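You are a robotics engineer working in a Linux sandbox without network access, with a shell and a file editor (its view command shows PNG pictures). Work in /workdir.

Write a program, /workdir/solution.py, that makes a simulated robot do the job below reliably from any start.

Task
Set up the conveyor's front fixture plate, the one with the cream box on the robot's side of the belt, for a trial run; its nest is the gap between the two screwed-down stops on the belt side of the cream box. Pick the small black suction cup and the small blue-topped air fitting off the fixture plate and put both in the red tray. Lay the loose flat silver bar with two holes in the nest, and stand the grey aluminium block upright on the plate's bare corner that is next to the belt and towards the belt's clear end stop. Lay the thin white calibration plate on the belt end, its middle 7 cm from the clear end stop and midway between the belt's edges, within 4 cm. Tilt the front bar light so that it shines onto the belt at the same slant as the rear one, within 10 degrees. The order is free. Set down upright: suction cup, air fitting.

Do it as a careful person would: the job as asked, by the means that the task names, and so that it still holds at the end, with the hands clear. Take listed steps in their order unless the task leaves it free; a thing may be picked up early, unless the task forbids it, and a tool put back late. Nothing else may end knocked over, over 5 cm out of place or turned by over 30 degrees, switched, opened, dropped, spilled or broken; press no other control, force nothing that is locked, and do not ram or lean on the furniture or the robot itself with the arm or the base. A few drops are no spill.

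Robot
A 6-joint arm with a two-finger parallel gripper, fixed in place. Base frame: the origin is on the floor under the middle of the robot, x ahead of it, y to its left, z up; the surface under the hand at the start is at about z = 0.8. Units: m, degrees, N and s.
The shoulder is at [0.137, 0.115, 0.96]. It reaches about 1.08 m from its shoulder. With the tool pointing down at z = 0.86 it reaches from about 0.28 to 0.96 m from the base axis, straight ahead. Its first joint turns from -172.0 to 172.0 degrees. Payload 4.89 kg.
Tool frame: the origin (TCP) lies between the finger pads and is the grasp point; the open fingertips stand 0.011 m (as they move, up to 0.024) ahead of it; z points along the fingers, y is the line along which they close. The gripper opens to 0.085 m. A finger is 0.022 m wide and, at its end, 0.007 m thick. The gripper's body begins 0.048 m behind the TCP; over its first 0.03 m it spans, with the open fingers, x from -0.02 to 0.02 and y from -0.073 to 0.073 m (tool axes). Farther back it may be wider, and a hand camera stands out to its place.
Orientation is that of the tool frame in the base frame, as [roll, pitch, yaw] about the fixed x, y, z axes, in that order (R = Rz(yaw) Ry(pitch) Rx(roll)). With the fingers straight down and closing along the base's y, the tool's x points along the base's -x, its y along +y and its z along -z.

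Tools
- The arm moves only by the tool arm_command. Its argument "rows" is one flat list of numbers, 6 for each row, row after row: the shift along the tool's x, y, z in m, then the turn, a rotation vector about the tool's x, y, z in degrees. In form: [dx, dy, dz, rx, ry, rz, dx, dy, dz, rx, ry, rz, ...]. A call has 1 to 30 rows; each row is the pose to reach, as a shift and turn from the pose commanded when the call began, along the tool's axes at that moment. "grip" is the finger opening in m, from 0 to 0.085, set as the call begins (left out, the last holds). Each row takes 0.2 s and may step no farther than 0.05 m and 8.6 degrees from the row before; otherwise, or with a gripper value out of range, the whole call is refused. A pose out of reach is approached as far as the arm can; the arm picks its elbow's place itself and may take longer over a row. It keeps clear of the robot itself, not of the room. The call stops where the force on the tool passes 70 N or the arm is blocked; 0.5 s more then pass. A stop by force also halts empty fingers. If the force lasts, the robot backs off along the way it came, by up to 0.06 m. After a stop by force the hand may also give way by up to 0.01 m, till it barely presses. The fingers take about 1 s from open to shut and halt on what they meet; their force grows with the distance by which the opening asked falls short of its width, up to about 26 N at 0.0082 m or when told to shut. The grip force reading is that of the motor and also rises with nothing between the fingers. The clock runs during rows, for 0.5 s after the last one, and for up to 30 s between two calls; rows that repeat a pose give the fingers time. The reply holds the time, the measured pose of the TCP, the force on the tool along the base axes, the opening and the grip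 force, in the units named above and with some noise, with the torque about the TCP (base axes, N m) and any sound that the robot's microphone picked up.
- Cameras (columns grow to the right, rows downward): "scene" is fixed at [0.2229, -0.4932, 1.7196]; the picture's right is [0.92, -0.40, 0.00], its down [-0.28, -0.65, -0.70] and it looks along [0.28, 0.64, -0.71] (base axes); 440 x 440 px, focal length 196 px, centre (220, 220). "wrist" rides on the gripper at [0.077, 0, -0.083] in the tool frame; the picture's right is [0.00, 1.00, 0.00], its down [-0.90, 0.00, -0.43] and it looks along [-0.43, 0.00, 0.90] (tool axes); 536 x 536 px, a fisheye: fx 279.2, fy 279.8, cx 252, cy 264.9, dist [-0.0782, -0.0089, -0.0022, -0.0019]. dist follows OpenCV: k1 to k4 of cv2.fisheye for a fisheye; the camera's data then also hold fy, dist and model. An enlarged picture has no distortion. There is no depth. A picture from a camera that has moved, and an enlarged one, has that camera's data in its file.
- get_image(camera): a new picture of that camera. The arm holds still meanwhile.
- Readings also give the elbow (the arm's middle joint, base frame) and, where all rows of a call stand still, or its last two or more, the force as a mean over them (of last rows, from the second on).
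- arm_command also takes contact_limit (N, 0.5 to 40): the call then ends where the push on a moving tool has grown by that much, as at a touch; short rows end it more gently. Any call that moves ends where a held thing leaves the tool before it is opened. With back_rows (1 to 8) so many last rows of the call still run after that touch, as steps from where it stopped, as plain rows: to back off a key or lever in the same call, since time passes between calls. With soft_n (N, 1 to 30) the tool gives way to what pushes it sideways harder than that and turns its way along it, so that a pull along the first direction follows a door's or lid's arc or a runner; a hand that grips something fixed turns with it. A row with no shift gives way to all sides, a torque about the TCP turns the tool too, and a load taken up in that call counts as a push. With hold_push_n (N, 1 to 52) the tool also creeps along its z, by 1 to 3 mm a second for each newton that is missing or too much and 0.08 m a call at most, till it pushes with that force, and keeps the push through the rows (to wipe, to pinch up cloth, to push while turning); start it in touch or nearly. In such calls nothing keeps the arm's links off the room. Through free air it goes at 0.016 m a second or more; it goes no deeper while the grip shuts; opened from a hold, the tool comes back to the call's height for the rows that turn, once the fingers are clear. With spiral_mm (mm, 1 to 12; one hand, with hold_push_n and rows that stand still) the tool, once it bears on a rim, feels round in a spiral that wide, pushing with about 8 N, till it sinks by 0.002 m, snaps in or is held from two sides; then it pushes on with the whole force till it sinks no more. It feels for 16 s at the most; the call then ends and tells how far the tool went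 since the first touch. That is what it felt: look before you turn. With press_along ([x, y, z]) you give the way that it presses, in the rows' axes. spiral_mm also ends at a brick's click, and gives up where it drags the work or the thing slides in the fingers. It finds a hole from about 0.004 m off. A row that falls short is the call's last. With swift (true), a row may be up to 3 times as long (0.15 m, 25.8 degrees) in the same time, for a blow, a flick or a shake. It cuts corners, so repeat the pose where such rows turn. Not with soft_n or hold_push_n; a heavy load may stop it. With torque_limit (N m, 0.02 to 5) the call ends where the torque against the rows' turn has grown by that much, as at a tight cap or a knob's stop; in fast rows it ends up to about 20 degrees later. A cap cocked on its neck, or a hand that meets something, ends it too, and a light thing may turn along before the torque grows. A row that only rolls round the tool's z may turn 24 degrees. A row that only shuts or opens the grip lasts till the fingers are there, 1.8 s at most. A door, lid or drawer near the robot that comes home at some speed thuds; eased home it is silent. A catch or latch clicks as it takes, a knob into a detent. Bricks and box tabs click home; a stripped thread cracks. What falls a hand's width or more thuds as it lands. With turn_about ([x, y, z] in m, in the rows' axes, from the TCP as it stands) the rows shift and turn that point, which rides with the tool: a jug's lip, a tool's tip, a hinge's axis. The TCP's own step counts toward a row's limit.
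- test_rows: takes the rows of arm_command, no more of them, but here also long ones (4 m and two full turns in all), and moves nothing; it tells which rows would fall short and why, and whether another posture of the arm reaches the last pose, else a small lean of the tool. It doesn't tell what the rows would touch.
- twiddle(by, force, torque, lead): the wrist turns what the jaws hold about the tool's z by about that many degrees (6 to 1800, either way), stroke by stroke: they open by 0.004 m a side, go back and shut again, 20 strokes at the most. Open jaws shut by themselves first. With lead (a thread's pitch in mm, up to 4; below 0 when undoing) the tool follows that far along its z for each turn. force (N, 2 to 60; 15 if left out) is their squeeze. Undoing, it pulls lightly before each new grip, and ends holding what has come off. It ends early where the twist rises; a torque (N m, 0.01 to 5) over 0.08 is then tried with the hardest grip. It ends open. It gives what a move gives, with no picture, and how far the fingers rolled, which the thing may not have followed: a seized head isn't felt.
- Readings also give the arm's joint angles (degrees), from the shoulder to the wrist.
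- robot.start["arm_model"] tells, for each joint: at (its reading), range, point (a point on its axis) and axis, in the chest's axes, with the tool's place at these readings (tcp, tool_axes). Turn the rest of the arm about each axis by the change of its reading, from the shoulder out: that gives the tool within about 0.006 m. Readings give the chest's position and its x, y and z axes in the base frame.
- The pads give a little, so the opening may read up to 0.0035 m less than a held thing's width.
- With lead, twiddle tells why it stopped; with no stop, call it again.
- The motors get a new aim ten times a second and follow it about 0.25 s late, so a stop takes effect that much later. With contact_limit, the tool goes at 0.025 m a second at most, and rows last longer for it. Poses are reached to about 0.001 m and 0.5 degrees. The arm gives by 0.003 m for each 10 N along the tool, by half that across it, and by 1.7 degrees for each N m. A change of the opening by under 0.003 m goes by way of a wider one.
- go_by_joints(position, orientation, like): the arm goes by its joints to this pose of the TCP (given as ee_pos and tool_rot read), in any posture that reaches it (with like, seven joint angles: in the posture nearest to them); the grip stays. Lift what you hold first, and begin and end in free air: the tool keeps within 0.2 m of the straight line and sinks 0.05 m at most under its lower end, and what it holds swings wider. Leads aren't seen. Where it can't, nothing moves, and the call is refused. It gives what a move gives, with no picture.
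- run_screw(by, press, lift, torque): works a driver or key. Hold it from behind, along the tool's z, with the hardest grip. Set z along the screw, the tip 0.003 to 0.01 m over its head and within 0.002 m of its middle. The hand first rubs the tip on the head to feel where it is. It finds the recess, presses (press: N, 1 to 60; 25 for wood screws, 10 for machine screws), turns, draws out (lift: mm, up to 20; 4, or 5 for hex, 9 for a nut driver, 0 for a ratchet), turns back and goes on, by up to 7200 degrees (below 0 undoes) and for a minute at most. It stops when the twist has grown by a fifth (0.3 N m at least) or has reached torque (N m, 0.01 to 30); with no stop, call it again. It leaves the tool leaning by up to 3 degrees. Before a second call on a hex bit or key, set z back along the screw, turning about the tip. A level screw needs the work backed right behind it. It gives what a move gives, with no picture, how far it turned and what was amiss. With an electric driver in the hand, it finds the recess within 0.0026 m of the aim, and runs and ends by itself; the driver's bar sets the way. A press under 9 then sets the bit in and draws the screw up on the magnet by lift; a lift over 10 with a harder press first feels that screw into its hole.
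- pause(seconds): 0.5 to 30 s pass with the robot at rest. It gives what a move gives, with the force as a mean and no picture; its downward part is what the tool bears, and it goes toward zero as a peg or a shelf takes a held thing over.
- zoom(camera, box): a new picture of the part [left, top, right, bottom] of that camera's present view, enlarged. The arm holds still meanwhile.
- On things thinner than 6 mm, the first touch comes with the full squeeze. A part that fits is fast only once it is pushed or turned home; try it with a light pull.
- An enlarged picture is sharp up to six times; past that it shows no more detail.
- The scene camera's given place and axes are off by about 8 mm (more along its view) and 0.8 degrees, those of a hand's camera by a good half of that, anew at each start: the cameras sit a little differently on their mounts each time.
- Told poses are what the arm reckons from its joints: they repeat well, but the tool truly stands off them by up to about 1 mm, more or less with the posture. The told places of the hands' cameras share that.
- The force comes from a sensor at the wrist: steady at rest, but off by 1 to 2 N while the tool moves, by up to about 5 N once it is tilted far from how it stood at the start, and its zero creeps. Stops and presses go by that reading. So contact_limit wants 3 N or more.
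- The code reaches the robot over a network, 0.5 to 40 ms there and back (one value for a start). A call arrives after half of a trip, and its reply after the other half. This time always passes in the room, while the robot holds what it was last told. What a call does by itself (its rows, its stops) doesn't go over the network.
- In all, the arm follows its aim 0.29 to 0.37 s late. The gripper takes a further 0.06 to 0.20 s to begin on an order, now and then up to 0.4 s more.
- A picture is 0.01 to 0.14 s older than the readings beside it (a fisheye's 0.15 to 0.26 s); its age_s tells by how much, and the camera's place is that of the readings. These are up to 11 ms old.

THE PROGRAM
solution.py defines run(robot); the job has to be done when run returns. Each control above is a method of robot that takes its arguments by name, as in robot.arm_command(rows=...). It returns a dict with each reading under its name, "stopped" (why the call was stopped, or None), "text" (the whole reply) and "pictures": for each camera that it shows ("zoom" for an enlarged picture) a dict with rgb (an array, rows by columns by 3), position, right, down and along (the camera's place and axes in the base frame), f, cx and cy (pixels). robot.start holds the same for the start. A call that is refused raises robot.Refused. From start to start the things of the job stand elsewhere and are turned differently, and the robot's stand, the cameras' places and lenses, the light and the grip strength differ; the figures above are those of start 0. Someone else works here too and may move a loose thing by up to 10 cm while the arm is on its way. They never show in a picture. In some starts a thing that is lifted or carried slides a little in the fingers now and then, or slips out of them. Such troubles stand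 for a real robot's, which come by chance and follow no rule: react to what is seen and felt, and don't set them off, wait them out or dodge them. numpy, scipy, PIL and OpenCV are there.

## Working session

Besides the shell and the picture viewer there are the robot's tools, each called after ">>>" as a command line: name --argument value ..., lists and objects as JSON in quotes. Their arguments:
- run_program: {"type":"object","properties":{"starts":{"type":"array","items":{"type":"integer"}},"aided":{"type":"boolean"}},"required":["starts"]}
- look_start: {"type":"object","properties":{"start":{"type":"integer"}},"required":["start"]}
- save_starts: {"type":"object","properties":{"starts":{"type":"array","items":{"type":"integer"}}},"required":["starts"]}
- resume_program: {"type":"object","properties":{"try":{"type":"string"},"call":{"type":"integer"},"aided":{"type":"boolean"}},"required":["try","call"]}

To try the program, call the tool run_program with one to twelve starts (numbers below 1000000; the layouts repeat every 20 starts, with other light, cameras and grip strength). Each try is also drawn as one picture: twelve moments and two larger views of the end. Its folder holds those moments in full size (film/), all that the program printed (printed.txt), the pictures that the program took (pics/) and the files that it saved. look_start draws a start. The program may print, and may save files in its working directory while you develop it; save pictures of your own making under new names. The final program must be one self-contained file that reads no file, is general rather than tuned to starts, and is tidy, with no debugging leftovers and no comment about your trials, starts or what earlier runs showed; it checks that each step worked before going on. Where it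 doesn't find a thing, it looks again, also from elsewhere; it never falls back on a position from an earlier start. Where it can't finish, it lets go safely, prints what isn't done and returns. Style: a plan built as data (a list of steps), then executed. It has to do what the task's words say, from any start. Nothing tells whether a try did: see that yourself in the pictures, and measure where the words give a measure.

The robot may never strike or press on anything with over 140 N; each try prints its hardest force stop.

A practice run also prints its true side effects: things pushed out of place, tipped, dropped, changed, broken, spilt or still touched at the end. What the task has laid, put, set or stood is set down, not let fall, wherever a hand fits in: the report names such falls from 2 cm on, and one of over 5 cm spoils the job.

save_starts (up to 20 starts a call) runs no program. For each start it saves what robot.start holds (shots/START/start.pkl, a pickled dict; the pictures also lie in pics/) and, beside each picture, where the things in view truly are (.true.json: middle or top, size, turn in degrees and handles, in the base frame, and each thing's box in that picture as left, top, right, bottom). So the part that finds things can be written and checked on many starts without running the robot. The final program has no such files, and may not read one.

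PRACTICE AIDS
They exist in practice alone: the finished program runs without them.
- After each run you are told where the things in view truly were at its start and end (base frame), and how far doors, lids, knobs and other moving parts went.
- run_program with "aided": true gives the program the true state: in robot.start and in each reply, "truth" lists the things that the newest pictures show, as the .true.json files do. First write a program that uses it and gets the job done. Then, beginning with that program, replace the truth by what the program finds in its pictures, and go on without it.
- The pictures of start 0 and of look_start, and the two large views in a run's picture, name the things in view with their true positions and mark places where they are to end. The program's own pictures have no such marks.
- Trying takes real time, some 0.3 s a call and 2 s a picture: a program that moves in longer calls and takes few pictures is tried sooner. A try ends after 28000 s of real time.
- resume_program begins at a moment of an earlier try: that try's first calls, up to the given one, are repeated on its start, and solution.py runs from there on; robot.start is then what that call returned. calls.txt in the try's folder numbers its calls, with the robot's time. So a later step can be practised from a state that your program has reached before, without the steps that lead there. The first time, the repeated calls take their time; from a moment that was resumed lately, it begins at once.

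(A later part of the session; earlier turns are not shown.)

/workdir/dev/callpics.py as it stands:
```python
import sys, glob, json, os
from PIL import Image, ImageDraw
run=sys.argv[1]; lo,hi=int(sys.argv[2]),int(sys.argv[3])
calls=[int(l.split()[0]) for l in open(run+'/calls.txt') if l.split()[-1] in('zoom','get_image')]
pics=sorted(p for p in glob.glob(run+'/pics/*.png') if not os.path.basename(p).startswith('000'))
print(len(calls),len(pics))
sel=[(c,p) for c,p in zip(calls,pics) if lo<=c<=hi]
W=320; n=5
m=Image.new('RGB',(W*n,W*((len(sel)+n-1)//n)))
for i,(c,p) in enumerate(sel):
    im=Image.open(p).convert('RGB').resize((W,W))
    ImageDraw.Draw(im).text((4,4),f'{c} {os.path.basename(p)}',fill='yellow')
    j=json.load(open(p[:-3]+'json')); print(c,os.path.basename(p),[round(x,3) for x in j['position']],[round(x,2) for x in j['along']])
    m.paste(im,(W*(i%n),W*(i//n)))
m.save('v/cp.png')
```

>>> run_program --starts '[143,144,145,146,147,148,149,150,151,152,153,154]'

```text
start 143: the program ran to its end; ended at 367 s after 217 calls; force stops 0; side effects: none; picture: runs/032_start143/film.png
truly, at the start (base frame, m): reject tray top [0.437, 0.216, 0.802], turned -175.0 degrees; aluminium sample block middle [0.43, 0.047, 0.823], turned -87.0 degrees; front fixture plate corner top [0.73, -0.162, 1.05], turned -90.0 degrees; front bar light middle [0.806, 0.357, 1.113], turned to 5.0 degrees (shut 0.0, open 75.0); spare stop block middle [0.407, -0.082, 0.804], turned -20.0 degrees; front fixture nest top [0.74, -0.042, 1.052], turned -90.0 degrees; dotted calibration plate middle [0.275, -0.2, 0.802], turned -90.0 degrees; belt end top [0.886, -0.205, 1.017], turned -90.0 degrees
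truly, at the end (base frame, m): spare suction cup middle [0.468, 0.217, 0.816], turned 95.0 degrees; reject tray top [0.437, 0.216, 0.802], turned -175.0 degrees; push-in air fitting middle [0.408, 0.213, 0.814], turned 38.0 degrees; aluminium sample block middle [0.736, -0.163, 1.073], turned -90.0 degrees; front fixture plate corner top [0.73, -0.162, 1.05], turned -90.0 degrees; front bar light middle [0.806, 0.357, 1.113], turned to 39.6 degrees (shut 0.0, open 75.0); spare stop block middle [0.744, -0.04, 1.054], turned -90.0 degrees; front fixture nest top [0.74, -0.042, 1.052], turned -90.0 degrees; dotted calibration plate middle [0.884, -0.196, 1.019], turned -90.0 degrees; belt end top [0.886, -0.205, 1.017], turned -90.0 degrees; front fixture plate middle [0.69, -0.051, 1.0], slid to 0.0 (shut 0.0, open 0.932); circuit board middle [0.934, -0.015, 1.018], turned -89.0 degrees
truly, parts that move: front bar light turns from 0 (shut) to 75 (open) degrees: 5 at the start, 4.9 to 39.6 on the way, 39.6 at the end; front fixture plate slides from 0 (shut) to 932 (open) mm: 0 at the start, 0 to 0 on the way, 0 at the end; front drag chain bend slides from 0 (shut) to 468 (open) mm: 0 at the start, 0 to 0 on the way, 0 at the end; rear board pusher slides from 0 (shut) to 92 (open) mm: 0 at the start, 0 to 0 on the way, 0 at the end; rear fixture plate slides from 0 (shut) to 932 (open) mm: 0 at the start, 0 to 0 on the way, 0 at the end; rear drag chain bend slides from 0 (shut) to 468 (open) mm: 0 at the start, 0 to 0 on the way, 0 at the end; front board pusher slides from 0 (shut) to 92 (open) mm: 0 at the start, 0 to 0 on the way, 0 at the end; main switch turns from 0 (shut) to 90 (open) degrees: 90 at the start, 90 to 90 on the way, 90 at the end

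start 144: the program ran to its end; ended at 387 s after 229 calls; force stops 0; side effects: none; picture: runs/032_start144/film.png
truly, at the start (base frame, m): reject tray top [0.294, 0.126, 0.802], turned -178.0 degrees; push-in air fitting middle [0.751, -0.201, 1.06], turned -38.0 degrees; aluminium sample block middle [0.401, -0.036, 0.823], turned 84.0 degrees; front fixture plate corner top [0.73, -0.212, 1.05], turned -90.0 degrees; front bar light middle [0.806, 0.307, 1.113], turned to 5.0 degrees (shut 0.0, open 75.0); spare stop block middle [0.428, -0.197, 0.804], turned 128.0 degrees; front fixture nest top [0.74, -0.092, 1.052], turned -90.0 degrees; dotted calibration plate middle [0.306, -0.234, 0.802], turned 0.0 degrees; belt end top [0.886, -0.255, 1.017], turned -90.0 degrees
truly, at the end (base frame, m): spare suction cup middle [0.325, 0.126, 0.816], turned 63.0 degrees; reject tray top [0.294, 0.126, 0.802], turned -178.0 degrees; aluminium sample block middle [0.736, -0.214, 1.073], turned 90.0 degrees; front fixture plate corner top [0.73, -0.212, 1.05], turned -90.0 degrees; front bar light middle [0.806, 0.307, 1.113], turned to 39.9 degrees (shut 0.0, open 75.0); spare stop block middle [0.743, -0.09, 1.054], turned 90.0 degrees; front fixture nest top [0.74, -0.092, 1.052], turned -90.0 degrees; dotted calibration plate middle [0.884, -0.245, 1.019], turned -90.0 degrees; belt end top [0.886, -0.255, 1.017], turned -90.0 degrees; front fixture plate middle [0.69, -0.101, 1.0], slid to 0.0 (shut 0.0, open 0.932); circuit board middle [0.934, -0.065, 1.018], turned -89.0 degrees
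truly, parts that move: front bar light turns from 0 (shut) to 75 (open) degrees: 5 at the start, 5 to 39.9 on the way, 39.9 at the end; front fixture plate slides from 0 (shut) to 932 (open) mm: 0 at the start, 0 to 0 on the way, 0 at the end; front drag chain bend slides from 0 (shut) to 468 (open) mm: 0 at the start, 0 to 0 on the way, 0 at the end; rear board pusher slides from 0 (shut) to 92 (open) mm: 0 at the start, 0 to 0 on the way, 0 at the end; rear fixture plate slides from 0 (shut) to 932 (open) mm: 0 at the start, 0 to 0 on the way, 0 at the end; main switch turns from 0 (shut) to 90 (open) degrees: 90 at the start, 90 to 90 on the way, 90 at the end; belt start button slides from 0 (shut) to 3 (open) mm: -0 at the start, -0 to -0 on the way, -0 at the end; left switch cupboard door turns from 0 (shut) to 105 (open) degrees: 0 at the start, 0 to 0 on the way, 0 at the end
To stand the aluminium block on the bare corner: the fingers missed the aluminium block.

start 145: the program ran to its end; ended at 406 s after 234 calls; force stops 0; side effects: none; picture: runs/032_start145/film.png
truly, at the start (base frame, m): spare suction cup middle [0.755, -0.09, 1.064], turned 91.0 degrees; reject tray top [0.27, 0.188, 0.802], turned 115.0 degrees; aluminium sample block middle [0.392, -0.064, 0.823], turned 67.0 degrees; front fixture plate corner top [0.73, -0.262, 1.05], turned -90.0 degrees; front bar light middle [0.806, 0.257, 1.113], turned to 5.0 degrees (shut 0.0, open 75.0); spare stop block middle [0.371, -0.167, 0.804], turned -67.0 degrees; front fixture nest top [0.74, -0.142, 1.052], turned -90.0 degrees; dotted calibration plate middle [0.288, -0.249, 0.802], turned -91.0 degrees; belt end top [0.886, -0.305, 1.017], turned -90.0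 degrees
truly, at the end (base frame, m): spare suction cup middle [0.257, 0.216, 0.816], turned 130.0 degrees; reject tray top [0.27, 0.188, 0.802], turned 115.0 degrees; push-in air fitting middle [0.281, 0.161, 0.814], turned -160.0 degrees; aluminium sample block middle [0.736, -0.264, 1.073], turned 90.0 degrees; front fixture plate corner top [0.73, -0.262, 1.05], turned -90.0 degrees; front bar light middle [0.806, 0.257, 1.113], turned to 40.4 degrees (shut 0.0, open 75.0); spare stop block middle [0.744, -0.141, 1.054], turned -90.0 degrees; front fixture nest top [0.74, -0.142, 1.052], turned -90.0 degrees; dotted calibration plate middle [0.884, -0.295, 1.019], turned -90.0 degrees; belt end top [0.886, -0.305, 1.017], turned -90.0 degrees; front fixture plate middle [0.69, -0.15, 1.0], slid to 0.0 (shut 0.0, open 0.932); circuit board middle [0.934, -0.115, 1.018], turned -88.0 degrees
truly, parts that move: front bar light turns from 0 (shut) to 75 (open) degrees: 5 at the start, 5 to 40.4 on the way, 40.4 at the end; front fixture plate slides from 0 (shut) to 932 (open) mm: 0 at the start, 0 to 0 on the way, 0 at the end; front drag chain bend slides from 0 (shut) to 468 (open) mm: 0 at the start, 0 to 0 on the way, 0 at the end; rear board pusher slides from 0 (shut) to 92 (open) mm: 0 at the start, 0 to 0 on the way, 0 at the end; rear fixture plate slides from 0 (shut) to 932 (open) mm: 0 at the start, 0 to 0 on the way, 0 at the end; rear drag chain bend slides from 0 (shut) to 468 (open) mm: 0 at the start, 0 to 0 on the way, 0 at the end; main switch turns from 0 (shut) to 90 (open) degrees: 90 at the start, 90 to 90 on the way, 90 at the end; belt start button slides from 0 (shut) to 3 (open) mm: -0 at the start, -0 to -0 on the way, -0 at the end
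To stand the suction cup in the red tray: the fingers missed the suction cup.

start 146: the program ran to its end; ended at 368 s after 219 calls; force stops 0; side effects: none; picture: runs/032_start146/film.png
truly, at the start (base frame, m): reject tray top [0.284, 0.328, 0.802], turned -163.0 degrees; push-in air fitting middle [0.709, -0.132, 1.06], turned 128.0 degrees; aluminium sample block middle [0.431, 0.005, 0.823], turned -111.0 degrees; front fixture plate corner top [0.73, -0.162, 1.05], turned -90.0 degrees; front bar light middle [0.806, 0.357, 1.113], turned to 5.0 degrees (shut 0.0, open 75.0); spare stop block middle [0.308, -0.123, 0.804], turned 92.0 degrees; front fixture nest top [0.74, -0.042, 1.052], turned -90.0 degrees; dotted calibration plate middle [0.275, -0.2, 0.802], turned -90.0 degrees; belt end top [0.886, -0.205, 1.017], turned -90.0 degrees
truly, at the end (base frame, m): spare suction cup middle [0.312, 0.335, 0.816], turned 41.0 degrees; reject tray top [0.284, 0.328, 0.802], turned -163.0 degrees; push-in air fitting middle [0.254, 0.318, 0.814], turned 172.0 degrees; aluminium sample block middle [0.736, -0.165, 1.073], turned -90.0 degrees; front fixture plate corner top [0.73, -0.162, 1.05], turned -90.0 degrees; front bar light middle [0.806, 0.357, 1.113], turned to 40.5 degrees (shut 0.0, open 75.0); spare stop block middle [0.744, -0.042, 1.054], turned 90.0 degrees; front fixture nest top [0.74, -0.042, 1.052], turned -90.0 degrees; dotted calibration plate middle [0.884, -0.194, 1.019], turned -90.0 degrees; belt end top [0.886, -0.205, 1.017], turned -90.0 degrees; front fixture plate middle [0.69, -0.051, 1.0], slid to 0.0 (shut 0.0, open 0.932); circuit board middle [0.934, -0.015, 1.018], turned -89.0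 degrees
truly, parts that move: front bar light turns from 0 (shut) to 75 (open) degrees: 5 at the start, 5 to 40.5 on the way, 40.5 at the end; front fixture plate slides from 0 (shut) to 932 (open) mm: 0 at the start, 0 to 0 on the way, 0 at the end; front drag chain bend slides from 0 (shut) to 468 (open) mm: 0 at the start, 0 to 0 on the way, 0 at the end; rear board pusher slides from 0 (shut) to 92 (open) mm: 0 at the start, 0 to 0 on the way, 0 at the end; rear fixture plate slides from 0 (shut) to 932 (open) mm: 0 at the start, 0 to 0 on the way, 0 at the end; main switch turns from 0 (shut) to 90 (open) degrees: 90 at the start, 90 to 90 on the way, 90 at the end; belt start button slides from 0 (shut) to 3 (open) mm: -0 at the start, -0 to -0 on the way, -0 at the end; rear bar light turns from 0 (shut) to 75 (open) degrees: 42 at the start, 42 to 42 on the way, 42 at the end

start 147: the program ran to its end; ended at 373 s after 219 calls; force stops 0; side effects: none; picture: runs/032_start147/film.png
truly, at the start (base frame, m): reject tray top [0.345, 0.215, 0.802], turned 113.0 degrees; push-in air fitting middle [0.72, -0.18, 1.06], turned -28.0 degrees; aluminium sample block middle [0.41, -0.005, 0.823], turned 155.0 degrees; front fixture plate corner top [0.73, -0.212, 1.05], turned -90.0 degrees; front bar light middle [0.806, 0.307, 1.113], turned to 5.0 degrees (shut 0.0, open 75.0); spare stop block middle [0.374, -0.144, 0.804], turned 5.0 degrees; front fixture nest top [0.74, -0.092, 1.052], turned -90.0 degrees; dotted calibration plate middle [0.337, -0.256, 0.802], turned -179.0 degrees; belt end top [0.886, -0.255, 1.017], turned -90.0 degrees
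truly, at the end (base frame, m): spare suction cup middle [0.332, 0.242, 0.816], turned -26.0 degrees; reject tray top [0.345, 0.215, 0.802], turned 113.0 degrees; push-in air fitting middle [0.357, 0.188, 0.814], turned 21.0 degrees; aluminium sample block middle [0.736, -0.214, 1.073], turned -180.0 degrees; front fixture plate corner top [0.73, -0.212, 1.05], turned -90.0 degrees; front bar light middle [0.806, 0.307, 1.113], turned to 40.4 degrees (shut 0.0, open 75.0); spare stop block middle [0.746, -0.09, 1.054], turned 90.0 degrees; front fixture nest top [0.74, -0.092, 1.052], turned -90.0 degrees; dotted calibration plate middle [0.885, -0.245, 1.019], turned -89.0 degrees; belt end top [0.886, -0.255, 1.017], turned -90.0 degrees; front fixture plate middle [0.69, -0.101, 1.0], slid to 0.0 (shut 0.0, open 0.932); circuit board middle [0.934, -0.065, 1.018], turned -89.0 degrees
truly, parts that move: front bar light turns from 0 (shut) to 75 (open) degrees: 5 at the start, 5 to 40.4 on the way, 40.4 at the end; front fixture plate slides from 0 (shut) to 932 (open) mm: 0 at the start, 0 to 0 on the way, 0 at the end; front drag chain bend slides from 0 (shut) to 468 (open) mm: 0 at the start, 0 to 0 on the way, 0 at the end; rear board pusher slides from 0 (shut) to 92 (open) mm: 0 at the start, 0 to 0 on the way, 0 at the end; rear fixture plate slides from 0 (shut) to 932 (open) mm: 0 at the start, 0 to 0 on the way, 0 at the end; front board pusher slides from 0 (shut) to 92 (open) mm: 0 at the start, 0 to 0 on the way, 0 at the end; main switch turns from 0 (shut) to 90 (open) degrees: 90 at the start, 90 to 90 on the way, 90 at the end; belt start button slides from 0 (shut) to 3 (open) mm: -0 at the start, -0 to -0 on the way, -0 at the end

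start 148: the program ran to its end; ended at 377 s after 221 calls; force stops 0; side effects: none; picture: runs/032_start148/film.png
truly, at the start (base frame, m): reject tray top [0.311, 0.39, 0.802], turned -90.0 degrees; push-in air fitting middle [0.754, -0.121, 1.06], turned 139.0 degrees; aluminium sample block middle [0.34, 0.065, 0.823], turned -10.0 degrees; front fixture plate corner top [0.78, -0.112, 1.05], turned -90.0 degrees; front bar light middle [0.856, 0.407, 1.113], turned to 5.0 degrees (shut 0.0, open 75.0); spare stop block middle [0.494, -0.052, 0.804], turned 54.0 degrees; front fixture nest top [0.79, 0.008, 1.052], turned -90.0 degrees; dotted calibration plate middle [0.325, -0.15, 0.802], turned -90.0 degrees; belt end top [0.936, -0.155, 1.017], turned -90.0 degrees
truly, at the end (base frame, m): spare suction cup middle [0.31, 0.419, 0.816], turned -5.0 degrees; reject tray top [0.311, 0.39, 0.802], turned -90.0 degrees; push-in air fitting middle [0.311, 0.36, 0.814], turned -171.0 degrees; aluminium sample block middle [0.785, -0.113, 1.073], turned 0.0 degrees; front fixture plate corner top [0.78, -0.112, 1.05], turned -90.0 degrees; front bar light middle [0.856, 0.407, 1.113], turned to 39.8 degrees (shut 0.0, open 75.0); spare stop block middle [0.794, 0.009, 1.054], turned 90.0 degrees; front fixture nest top [0.79, 0.008, 1.052], turned -90.0 degrees; dotted calibration plate middle [0.934, -0.146, 1.019], turned -89.0 degrees; belt end top [0.936, -0.155, 1.017], turned -90.0 degrees; front fixture plate middle [0.74, -0.001, 1.0], slid to 0.0 (shut 0.0, open 0.932); circuit board middle [0.984, 0.035, 1.018], turned -89.0 degrees
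truly, parts that move: front bar light turns from 0 (shut) to 75 (open) degrees: 5 at the start, 5 to 39.8 on the way, 39.8 at the end; front fixture plate slides from 0 (shut) to 932 (open) mm: 0 at the start, 0 to 0 on the way, 0 at the end; front drag chain bend slides from 0 (shut) to 468 (open) mm: 0 at the start, 0 to 0 on the way, 0 at the end; rear board pusher slides from 0 (shut) to 92 (open) mm: 0 at the start, 0 to 0 on the way, 0 at the end; rear fixture plate slides from 0 (shut) to 932 (open) mm: 0 at the start, 0 to 0 on the way, 0 at the end; main switch turns from 0 (shut) to 90 (open) degrees: 90 at the start, 90 to 90 on the way, 90 at the end; belt start button slides from 0 (shut) to 3 (open) mm: -0 at the start, -0 to -0 on the way, -0 at the end; belt speed dial turns from -60 (shut) to 60 (open) degrees: 0 at the start, 0 to 0 on the way, 0 at the end

start 149: the program ran to its end; ended at 370 s after 221 calls; force stops 0; side effects: none; picture: runs/032_start149/film.png
truly, at the start (base frame, m): reject tray top [0.436, 0.254, 0.802], turned 85.0 degrees; push-in air fitting middle [0.687, -0.13, 1.06], turned 61.0 degrees; aluminium sample block middle [0.423, 0.065, 0.823], turned 112.0 degrees; front fixture plate corner top [0.73, -0.162, 1.05], turned -90.0 degrees; front bar light middle [0.806, 0.357, 1.113], turned to 5.0 degrees (shut 0.0, open 75.0); spare stop block middle [0.393, -0.128, 0.804], turned 53.0 degrees; front fixture nest top [0.74, -0.042, 1.052], turned -90.0 degrees; dotted calibration plate middle [0.275, -0.2, 0.802], turned -90.0 degrees; belt end top [0.886, -0.205, 1.017], turned -90.0 degrees
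truly, at the end (base frame, m): spare suction cup middle [0.439, 0.284, 0.816], turned 161.0 degrees; reject tray top [0.436, 0.254, 0.802], turned 85.0 degrees; push-in air fitting middle [0.434, 0.224, 0.814], turned 98.0 degrees; aluminium sample block middle [0.736, -0.164, 1.073], turned 90.0 degrees; front fixture plate corner top [0.73, -0.162, 1.05], turned -90.0 degrees; front bar light middle [0.806, 0.357, 1.113], turned to 40.3 degrees (shut 0.0, open 75.0); spare stop block middle [0.745, -0.04, 1.054], turned 91.0 degrees; front fixture nest top [0.74, -0.042, 1.052], turned -90.0 degrees; dotted calibration plate middle [0.884, -0.196, 1.019], turned -90.0 degrees; belt end top [0.886, -0.205, 1.017], turned -90.0 degrees; front fixture plate middle [0.69, -0.051, 1.0], slid to 0.0 (shut 0.0, open 0.932); circuit board middle [0.934, -0.015, 1.018], turned -89.0 degrees
truly, parts that move: front bar light turns from 0 (shut) to 75 (open) degrees: 5 at the start, 5 to 40.3 on the way, 40.3 at the end; front fixture plate slides from 0 (shut) to 932 (open) mm: 0 at the start, 0 to 0 on the way, 0 at the end; front drag chain bend slides from 0 (shut) to 468 (open) mm: 0 at the start, 0 to 0 on the way, 0 at the end; rear board pusher slides from 0 (shut) to 92 (open) mm: 0 at the start, 0 to 0 on the way, 0 at the end; rear fixture plate slides from 0 (shut) to 932 (open) mm: 0 at the start, 0 to 0 on the way, 0 at the end; main switch turns from 0 (shut) to 90 (open) degrees: 90 at the start, 90 to 90 on the way, 90 at the end; belt start button slides from 0 (shut) to 3 (open) mm: -0 at the start, -0 to -0 on the way, -0 at the end; rear bar light turns from 0 (shut) to 75 (open) degrees: 42 at the start, 42 to 42 on the way, 42 at the end

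start 150: the program ran to its end; ended at 392 s after 235 calls; force stops 0; side effects: none; picture: runs/032_start150/film.png
truly, at the start (base frame, m): reject tray top [0.404, 0.375, 0.802], turned -49.0 degrees; aluminium sample block middle [0.436, -0.044, 0.823], turned -76.0 degrees; front fixture plate corner top [0.73, -0.212, 1.05], turned -90.0 degrees; front bar light middle [0.806, 0.307, 1.113], turned to 5.0 degrees (shut 0.0, open 75.0); spare stop block middle [0.444, -0.159, 0.804], turned -179.0 degrees; front fixture nest top [0.74, -0.092, 1.052], turned -90.0 degrees; dotted calibration plate middle [0.359, -0.232, 0.802], turned -180.0 degrees; belt end top [0.886, -0.255, 1.017], turned -90.0 degrees
truly, at the end (base frame, m): spare suction cup middle [0.384, 0.397, 0.816], turned -65.0 degrees; reject tray top [0.404, 0.375, 0.802], turned -49.0 degrees; push-in air fitting middle [0.423, 0.351, 0.814], turned 168.0 degrees; aluminium sample block middle [0.736, -0.214, 1.073], turned -90.0 degrees; front fixture plate corner top [0.73, -0.212, 1.05], turned -90.0 degrees; front bar light middle [0.806, 0.307, 1.113], turned to 40.2 degrees (shut 0.0, open 75.0); spare stop block middle [0.742, -0.091, 1.054], turned -90.0 degrees; front fixture nest top [0.74, -0.092, 1.052], turned -90.0 degrees; dotted calibration plate middle [0.883, -0.246, 1.019], turned 90.0 degrees; belt end top [0.886, -0.255, 1.017], turned -90.0 degrees; front fixture plate middle [0.69, -0.101, 1.0], slid to -0.0 (shut 0.0, open 0.932); circuit board middle [0.934, -0.065, 1.018], turned -89.0 degrees
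truly, parts that move: front bar light turns from 0 (shut) to 75 (open) degrees: 5 at the start, 4.8 to 40.2 on the way, 40.2 at the end; front fixture plate slides from 0 (shut) to 932 (open) mm: 0 at the start, 0 to 0 on the way, -0 at the end; front drag chain bend slides from 0 (shut) to 468 (open) mm: 0 at the start, 0 to 0 on the way, -0 at the end; rear board pusher slides from 0 (shut) to 92 (open) mm: 0 at the start, 0 to 0 on the way, 0 at the end; rear fixture plate slides from 0 (shut) to 932 (open) mm: 0 at the start, 0 to 0 on the way, 0 at the end; front board pusher slides from 0 (shut) to 92 (open) mm: 0 at the start, 0 to 0 on the way, 0 at the end; main switch turns from 0 (shut) to 90 (open) degrees: 90 at the start, 90 to 90 on the way, 90 at the end; belt start button slides from 0 (shut) to 3 (open) mm: -0 at the start, -0 to -0 on the way, -0 at the end
To stand the aluminium block on the bare corner: it slipped out of the fingers.

start 151: the program ran to its end; ended at 453 s after 276 calls; force stops 0; side effects: none; picture: runs/032_start151/film.png
truly, at the start (base frame, m): reject tray top [0.369, 0.313, 0.802], turned 81.0 degrees; push-in air fitting middle [0.717, -0.219, 1.06], turned -95.0 degrees; aluminium sample block middle [0.338, -0.073, 0.823], turned -143.0 degrees; front fixture plate corner top [0.73, -0.212, 1.05], turned -90.0 degrees; front bar light middle [0.806, 0.307, 1.113], turned to 5.0 degrees (shut 0.0, open 75.0); spare stop block middle [0.407, -0.218, 0.804], turned -158.0 degrees; dotted calibration plate middle [0.275, -0.25, 0.802], turned -90.0 degrees; belt end top [0.886, -0.255, 1.017], turned -90.0 degrees
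truly, at the end (base frame, m): spare suction cup middle [0.374, 0.341, 0.816], turned -81.0 degrees; reject tray top [0.369, 0.313, 0.802], turned 81.0 degrees; push-in air fitting middle [0.364, 0.281, 0.814], turned -63.0 degrees; aluminium sample block middle [0.735, -0.215, 1.073], turned 180.0 degrees; front fixture plate corner top [0.73, -0.212, 1.05], turned -90.0 degrees; front bar light middle [0.806, 0.307, 1.113], turned to 39.8 degrees (shut 0.0, open 75.0); spare stop block middle [0.742, -0.092, 1.054], turned -90.0 degrees; front fixture nest top [0.74, -0.092, 1.052], turned -90.0 degrees; dotted calibration plate middle [0.883, -0.245, 1.019], turned -90.0 degrees; belt end top [0.886, -0.255, 1.017], turned -90.0 degrees; front fixture plate middle [0.69, -0.1, 1.0], slid to 0.0 (shut 0.0, open 0.932); circuit board middle [0.934, -0.065, 1.018], turned -88.0 degrees
truly, parts that move: front bar light turns from 0 (shut) to 75 (open) degrees: 5 at the start, 5 to 39.8 on the way, 39.8 at the end; front fixture plate slides from 0 (shut) to 932 (open) mm: 0 at the start, 0 to 0 on the way, 0 at the end; front drag chain bend slides from 0 (shut) to 468 (open) mm: 0 at the start, 0 to 0 on the way, 0 at the end; rear board pusher slides from 0 (shut) to 92 (open) mm: 0 at the start, 0 to 0 on the way, 0 at the end; rear fixture plate slides from 0 (shut) to 932 (open) mm: 0 at the start, 0 to 0 on the way, 0 at the end; rear drag chain bend slides from 0 (shut) to 468 (open) mm: 0 at the start, 0 to 0 on the way, 0 at the end; rear bar light turns from 0 (shut) to 75 (open) degrees: 42 at the start, 42 to 42 on the way, 42 at the end; main switch turns from 0 (shut) to 90 (open) degrees: 90 at the start, 90 to 90 on the way, 90 at the end

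start 152: the program ran to its end; ended at 398 s after 243 calls; force stops 0; side effects: none; picture: runs/032_start152/film.png
truly, at the start (base frame, m): reject tray top [0.343, 0.21, 0.802], turned -148.0 degrees; push-in air fitting middle [0.722, -0.142, 1.06], turned 55.0 degrees; aluminium sample block middle [0.341, 0.019, 0.823], turned -168.0 degrees; front fixture plate corner top [0.73, -0.162, 1.05], turned -90.0 degrees; front bar light middle [0.806, 0.357, 1.113], turned to 5.0 degrees (shut 0.0, open 75.0); spare stop block middle [0.371, -0.135, 0.804], turned 33.0 degrees; front fixture nest top [0.74, -0.042, 1.052], turned -90.0 degrees; dotted calibration plate middle [0.274, -0.182, 0.802], turned 91.0 degrees; belt end top [0.886, -0.205, 1.017], turned -90.0 degrees
truly, at the end (base frame, m): spare suction cup middle [0.369, 0.225, 0.816], turned -8.0 degrees; reject tray top [0.343, 0.21, 0.802], turned -148.0 degrees; push-in air fitting middle [0.318, 0.193, 0.814], turned 95.0 degrees; aluminium sample block middle [0.736, -0.165, 1.073], turned -180.0 degrees; front fixture plate corner top [0.73, -0.162, 1.05], turned -90.0 degrees; front bar light middle [0.806, 0.357, 1.113], turned to 40.6 degrees (shut 0.0, open 75.0); spare stop block middle [0.743, -0.041, 1.054], turned 90.0 degrees; front fixture nest top [0.74, -0.042, 1.052], turned -90.0 degrees; dotted calibration plate middle [0.886, -0.196, 1.019], turned 89.0 degrees; belt end top [0.886, -0.205, 1.017], turned -90.0 degrees; front fixture plate middle [0.69, -0.051, 1.0], slid to 0.0 (shut 0.0, open 0.932); circuit board middle [0.934, -0.015, 1.018], turned -89.0 degrees
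truly, parts that move: front bar light turns from 0 (shut) to 75 (open) degrees: 5 at the start, 5 to 40.6 on the way, 40.6 at the end; front fixture plate slides from 0 (shut) to 932 (open) mm: 0 at the start, 0 to 0 on the way, 0 at the end; front drag chain bend slides from 0 (shut) to 468 (open) mm: 0 at the start, 0 to 0 on the way, 0 at the end; rear board pusher slides from 0 (shut) to 92 (open) mm: 0 at the start, 0 to 0 on the way, 0 at the end; rear fixture plate slides from 0 (shut) to 932 (open) mm: 0 at the start, 0 to 0 on the way, 0 at the end; main switch turns from 0 (shut) to 90 (open) degrees: 90 at the start, 90 to 90 on the way, 90 at the end; belt start button slides from 0 (shut) to 3 (open) mm: -0 at the start, -0 to -0 on the way, -0 at the end; rear bar light turns from 0 (shut) to 75 (open) degrees: 42 at the start, 42 to 42 on the way, 42 at the end
To stand the air fitting in the red tray: the fingers missed the air fitting.

start 153: the program ran to its end; ended at 400 s after 234 calls; force stops 0; side effects: none; picture: runs/032_start153/film.png
truly, at the start (base frame, m): reject tray top [0.291, 0.244, 0.802], turned -46.0 degrees; push-in air fitting middle [0.739, -0.185, 1.06], turned -86.0 degrees; aluminium sample block middle [0.462, -0.082, 0.823], turned 178.0 degrees; front fixture plate corner top [0.73, -0.212, 1.05], turned -90.0 degrees; front bar light middle [0.806, 0.307, 1.113], turned to 5.0 degrees (shut 0.0, open 75.0); spare stop block middle [0.447, -0.199, 0.804], turned -64.0 degrees; front fixture nest top [0.74, -0.092, 1.052], turned -90.0 degrees; dotted calibration plate middle [0.275, -0.25, 0.802], turned -90.0 degrees; belt end top [0.886, -0.255, 1.017], turned -90.0 degrees; front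 fixture plate middle [0.69, -0.101, 1.0], slid to 0.0 (shut 0.0, open 0.932)
truly, at the end (base frame, m): spare suction cup middle [0.312, 0.221, 0.816], turned 124.0 degrees; reject tray top [0.291, 0.244, 0.802], turned -46.0 degrees; push-in air fitting middle [0.268, 0.265, 0.814], turned -48.0 degrees; aluminium sample block middle [0.736, -0.215, 1.073], turned 180.0 degrees; front fixture plate corner top [0.73, -0.212, 1.05], turned -90.0 degrees; front bar light middle [0.806, 0.307, 1.113], turned to 40.7 degrees (shut 0.0, open 75.0); spare stop block middle [0.744, -0.092, 1.054], turned -90.0 degrees; front fixture nest top [0.74, -0.092, 1.052], turned -90.0 degrees; dotted calibration plate middle [0.884, -0.246, 1.019], turned -90.0 degrees; belt end top [0.886, -0.255, 1.017], turned -90.0 degrees; front fixture plate middle [0.69, -0.101, 1.0], slid to 0.0 (shut 0.0, open 0.932); circuit board middle [0.934, -0.065, 1.018], turned -89.0 degrees
truly, parts that move: front bar light turns from 0 (shut) to 75 (open) degrees: 5 at the start, 5 to 40.7 on the way, 40.7 at the end; front fixture plate slides from 0 (shut) to 932 (open) mm: 0 at the start, 0 to 0 on the way, 0 at the end; front drag chain bend slides from 0 (shut) to 468 (open) mm: 0 at the start, 0 to 0 on the way, 0 at the end; rear board pusher slides from 0 (shut) to 92 (open) mm: 0 at the start, 0 to 0 on the way, 0 at the end; rear fixture plate slides from 0 (shut) to 932 (open) mm: 0 at the start, 0 to 0 on the way, 0 at the end; rear drag chain bend slides from 0 (shut) to 468 (open) mm: 0 at the start, 0 to 0 on the way, 0 at the end; front board pusher slides from 0 (shut) to 92 (open) mm: 0 at the start, 0 to 0 on the way, 0 at the end; main switch turns from 0 (shut) to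 90 (open) degrees: 90 at the start, 90 to 90 on the way, 90 at the end
To stand the air fitting in the red tray: the air fitting no longer shows where it was.

start 154: the program ran to its end; ended at 484 s after 302 calls; force stops 0; side effects: none; picture: runs/032_start154/film.png
truly, at the start (base frame, m): reject tray top [0.332, 0.097, 0.802], turned -11.0 degrees; aluminium sample block middle [0.376, -0.047, 0.823], turned -6.0 degrees; front fixture plate corner top [0.73, -0.262, 1.05], turned -90.0 degrees; front bar light middle [0.806, 0.257, 1.113], turned to 5.0 degrees (shut 0.0, open 75.0); spare stop block middle [0.361, -0.185, 0.804], turned 93.0 degrees; front fixture nest top [0.74, -0.142, 1.052], turned -90.0 degrees; dotted calibration plate middle [0.275, -0.3, 0.802], turned -90.0 degrees; belt end top [0.886, -0.305, 1.017], turned -90.0 degrees
truly, at the end (base frame, m): spare suction cup middle [0.362, 0.091, 0.816], turned 124.0 degrees; reject tray top [0.332, 0.097, 0.802], turned -11.0 degrees; push-in air fitting middle [0.303, 0.103, 0.814], turned 145.0 degrees; aluminium sample block middle [0.737, -0.263, 1.073], turned 1.0 degrees; front fixture plate corner top [0.73, -0.262, 1.05], turned -90.0 degrees; front bar light middle [0.806, 0.257, 1.113], turned to 40.5 degrees (shut 0.0, open 75.0); spare stop block middle [0.744, -0.14, 1.054], turned 90.0 degrees; front fixture nest top [0.74, -0.142, 1.052], turned -90.0 degrees; dotted calibration plate middle [0.886, -0.298, 1.019], turned -90.0 degrees; belt end top [0.886, -0.305, 1.017], turned -90.0 degrees; front fixture plate middle [0.69, -0.151, 1.0], slid to 0.0 (shut 0.0, open 0.932); circuit board middle [0.934, -0.115, 1.018], turned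 -89.0 degrees
truly, parts that move: front bar light turns from 0 (shut) to 75 (open) degrees: 5 at the start, 5 to 40.5 on the way, 40.5 at the end; front fixture plate slides from 0 (shut) to 932 (open) mm: 0 at the start, 0 to 0 on the way, 0 at the end; front drag chain bend slides from 0 (shut) to 468 (open) mm: 0 at the start, 0 to 0 on the way, 0 at the end; rear board pusher slides from 0 (shut) to 92 (open) mm: 0 at the start, 0 to 0 on the way, 0 at the end; rear fixture plate slides from 0 (shut) to 932 (open) mm: 0 at the start, 0 to 0 on the way, 0 at the end; rear drag chain bend slides from 0 (shut) to 468 (open) mm: 0 at the start, 0 to 0 on the way, 0 at the end; main switch turns from 0 (shut) to 90 (open) degrees: 90 at the start, 90 to 90 on the way, 90 at the end; belt start button slides from 0 (shut) to 3 (open) mm: -0 at the start, -0 to -0 on the way, -0 at the end
To stand the suction cup in the red tray: the fingers missed the suction cup.
To lay the calibration plate on the belt end: it slipped out of the fingers.
To lay the calibration plate on the belt end: it slipped out of the fingers.
To lay the silver bar in the nest: it slipped out of the fingers.
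```

```bash
cd /workdir && wc -l solution.py && cmp solution.py dev/clean_c.py && echo same; grep -n -i -E "truth|open\(|imwrite|pickle|start [0-9]|trial|debug" solution.py | head -20; python3 dev/callpics.py runs/032_start144 220 229
```

```text
1778 solution.py
same
1:"""Sets up the conveyor's front fixture plate for a trial run.
738:        pose = climb(lambda trial: sum(self.match(view, trial) for view in views) / len(views),
904:            trials = []
911:                trials.append((scores.max(), pose.shifted([shift.real, shift.imag, 0.0])))
912:            found += [pose for score, pose in (trials[0], max(trials[1:], key=first_of)) if score > 0.4]
84 84
220 257_zoom.png [0.619, 0.309, 1.198] [0.99, -0.0, -0.15]
221 258_zoom.png [0.619, 0.309, 1.198] [0.99, -0.0, -0.15]
224 261_zoom.png [0.69, 0.01, 1.411] [-0.31, -0.3, -0.9]
225 262_zoom.png [0.69, 0.01, 1.411] [-0.31, -0.3, -0.9]
226 263_zoom.png [0.69, 0.01, 1.411] [-0.31, -0.3, -0.9]
227 264_zoom.png [0.69, 0.01, 1.411] [-0.31, -0.3, -0.9]
228 265_zoom.png [0.69, 0.01, 1.411] [-0.31, -0.3, -0.9]
```

```bash
cd /workdir && ls runs | tail -15; ls runs/032_start144; tail -15 runs/032_start144/calls.txt; cat runs/032_start144/printed.txt
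```

```text
029_start119
030_start101
031_start101
032_start143
032_start144
032_start145
032_start146
032_start147
032_start148
032_start149
032_start150
032_start151
032_start152
032_start153
032_start154
calls.txt
film
film.png
pics
printed.txt
solution.py
215 371.0 s arm_command
216 375.0 s arm_command
217 375.1 s zoom
218 375.1 s zoom
219 376.8 s arm_command
220 376.8 s zoom
221 376.8 s zoom
222 383.8 s arm_command
223 384.6 s arm_command
224 384.6 s zoom
225 384.8 s zoom
226 385.0 s zoom
227 385.3 s zoom
228 385.6 s zoom
229 387.3 s arm_command
To stand the aluminium block on the bare corner: the fingers missed the aluminium block.
```

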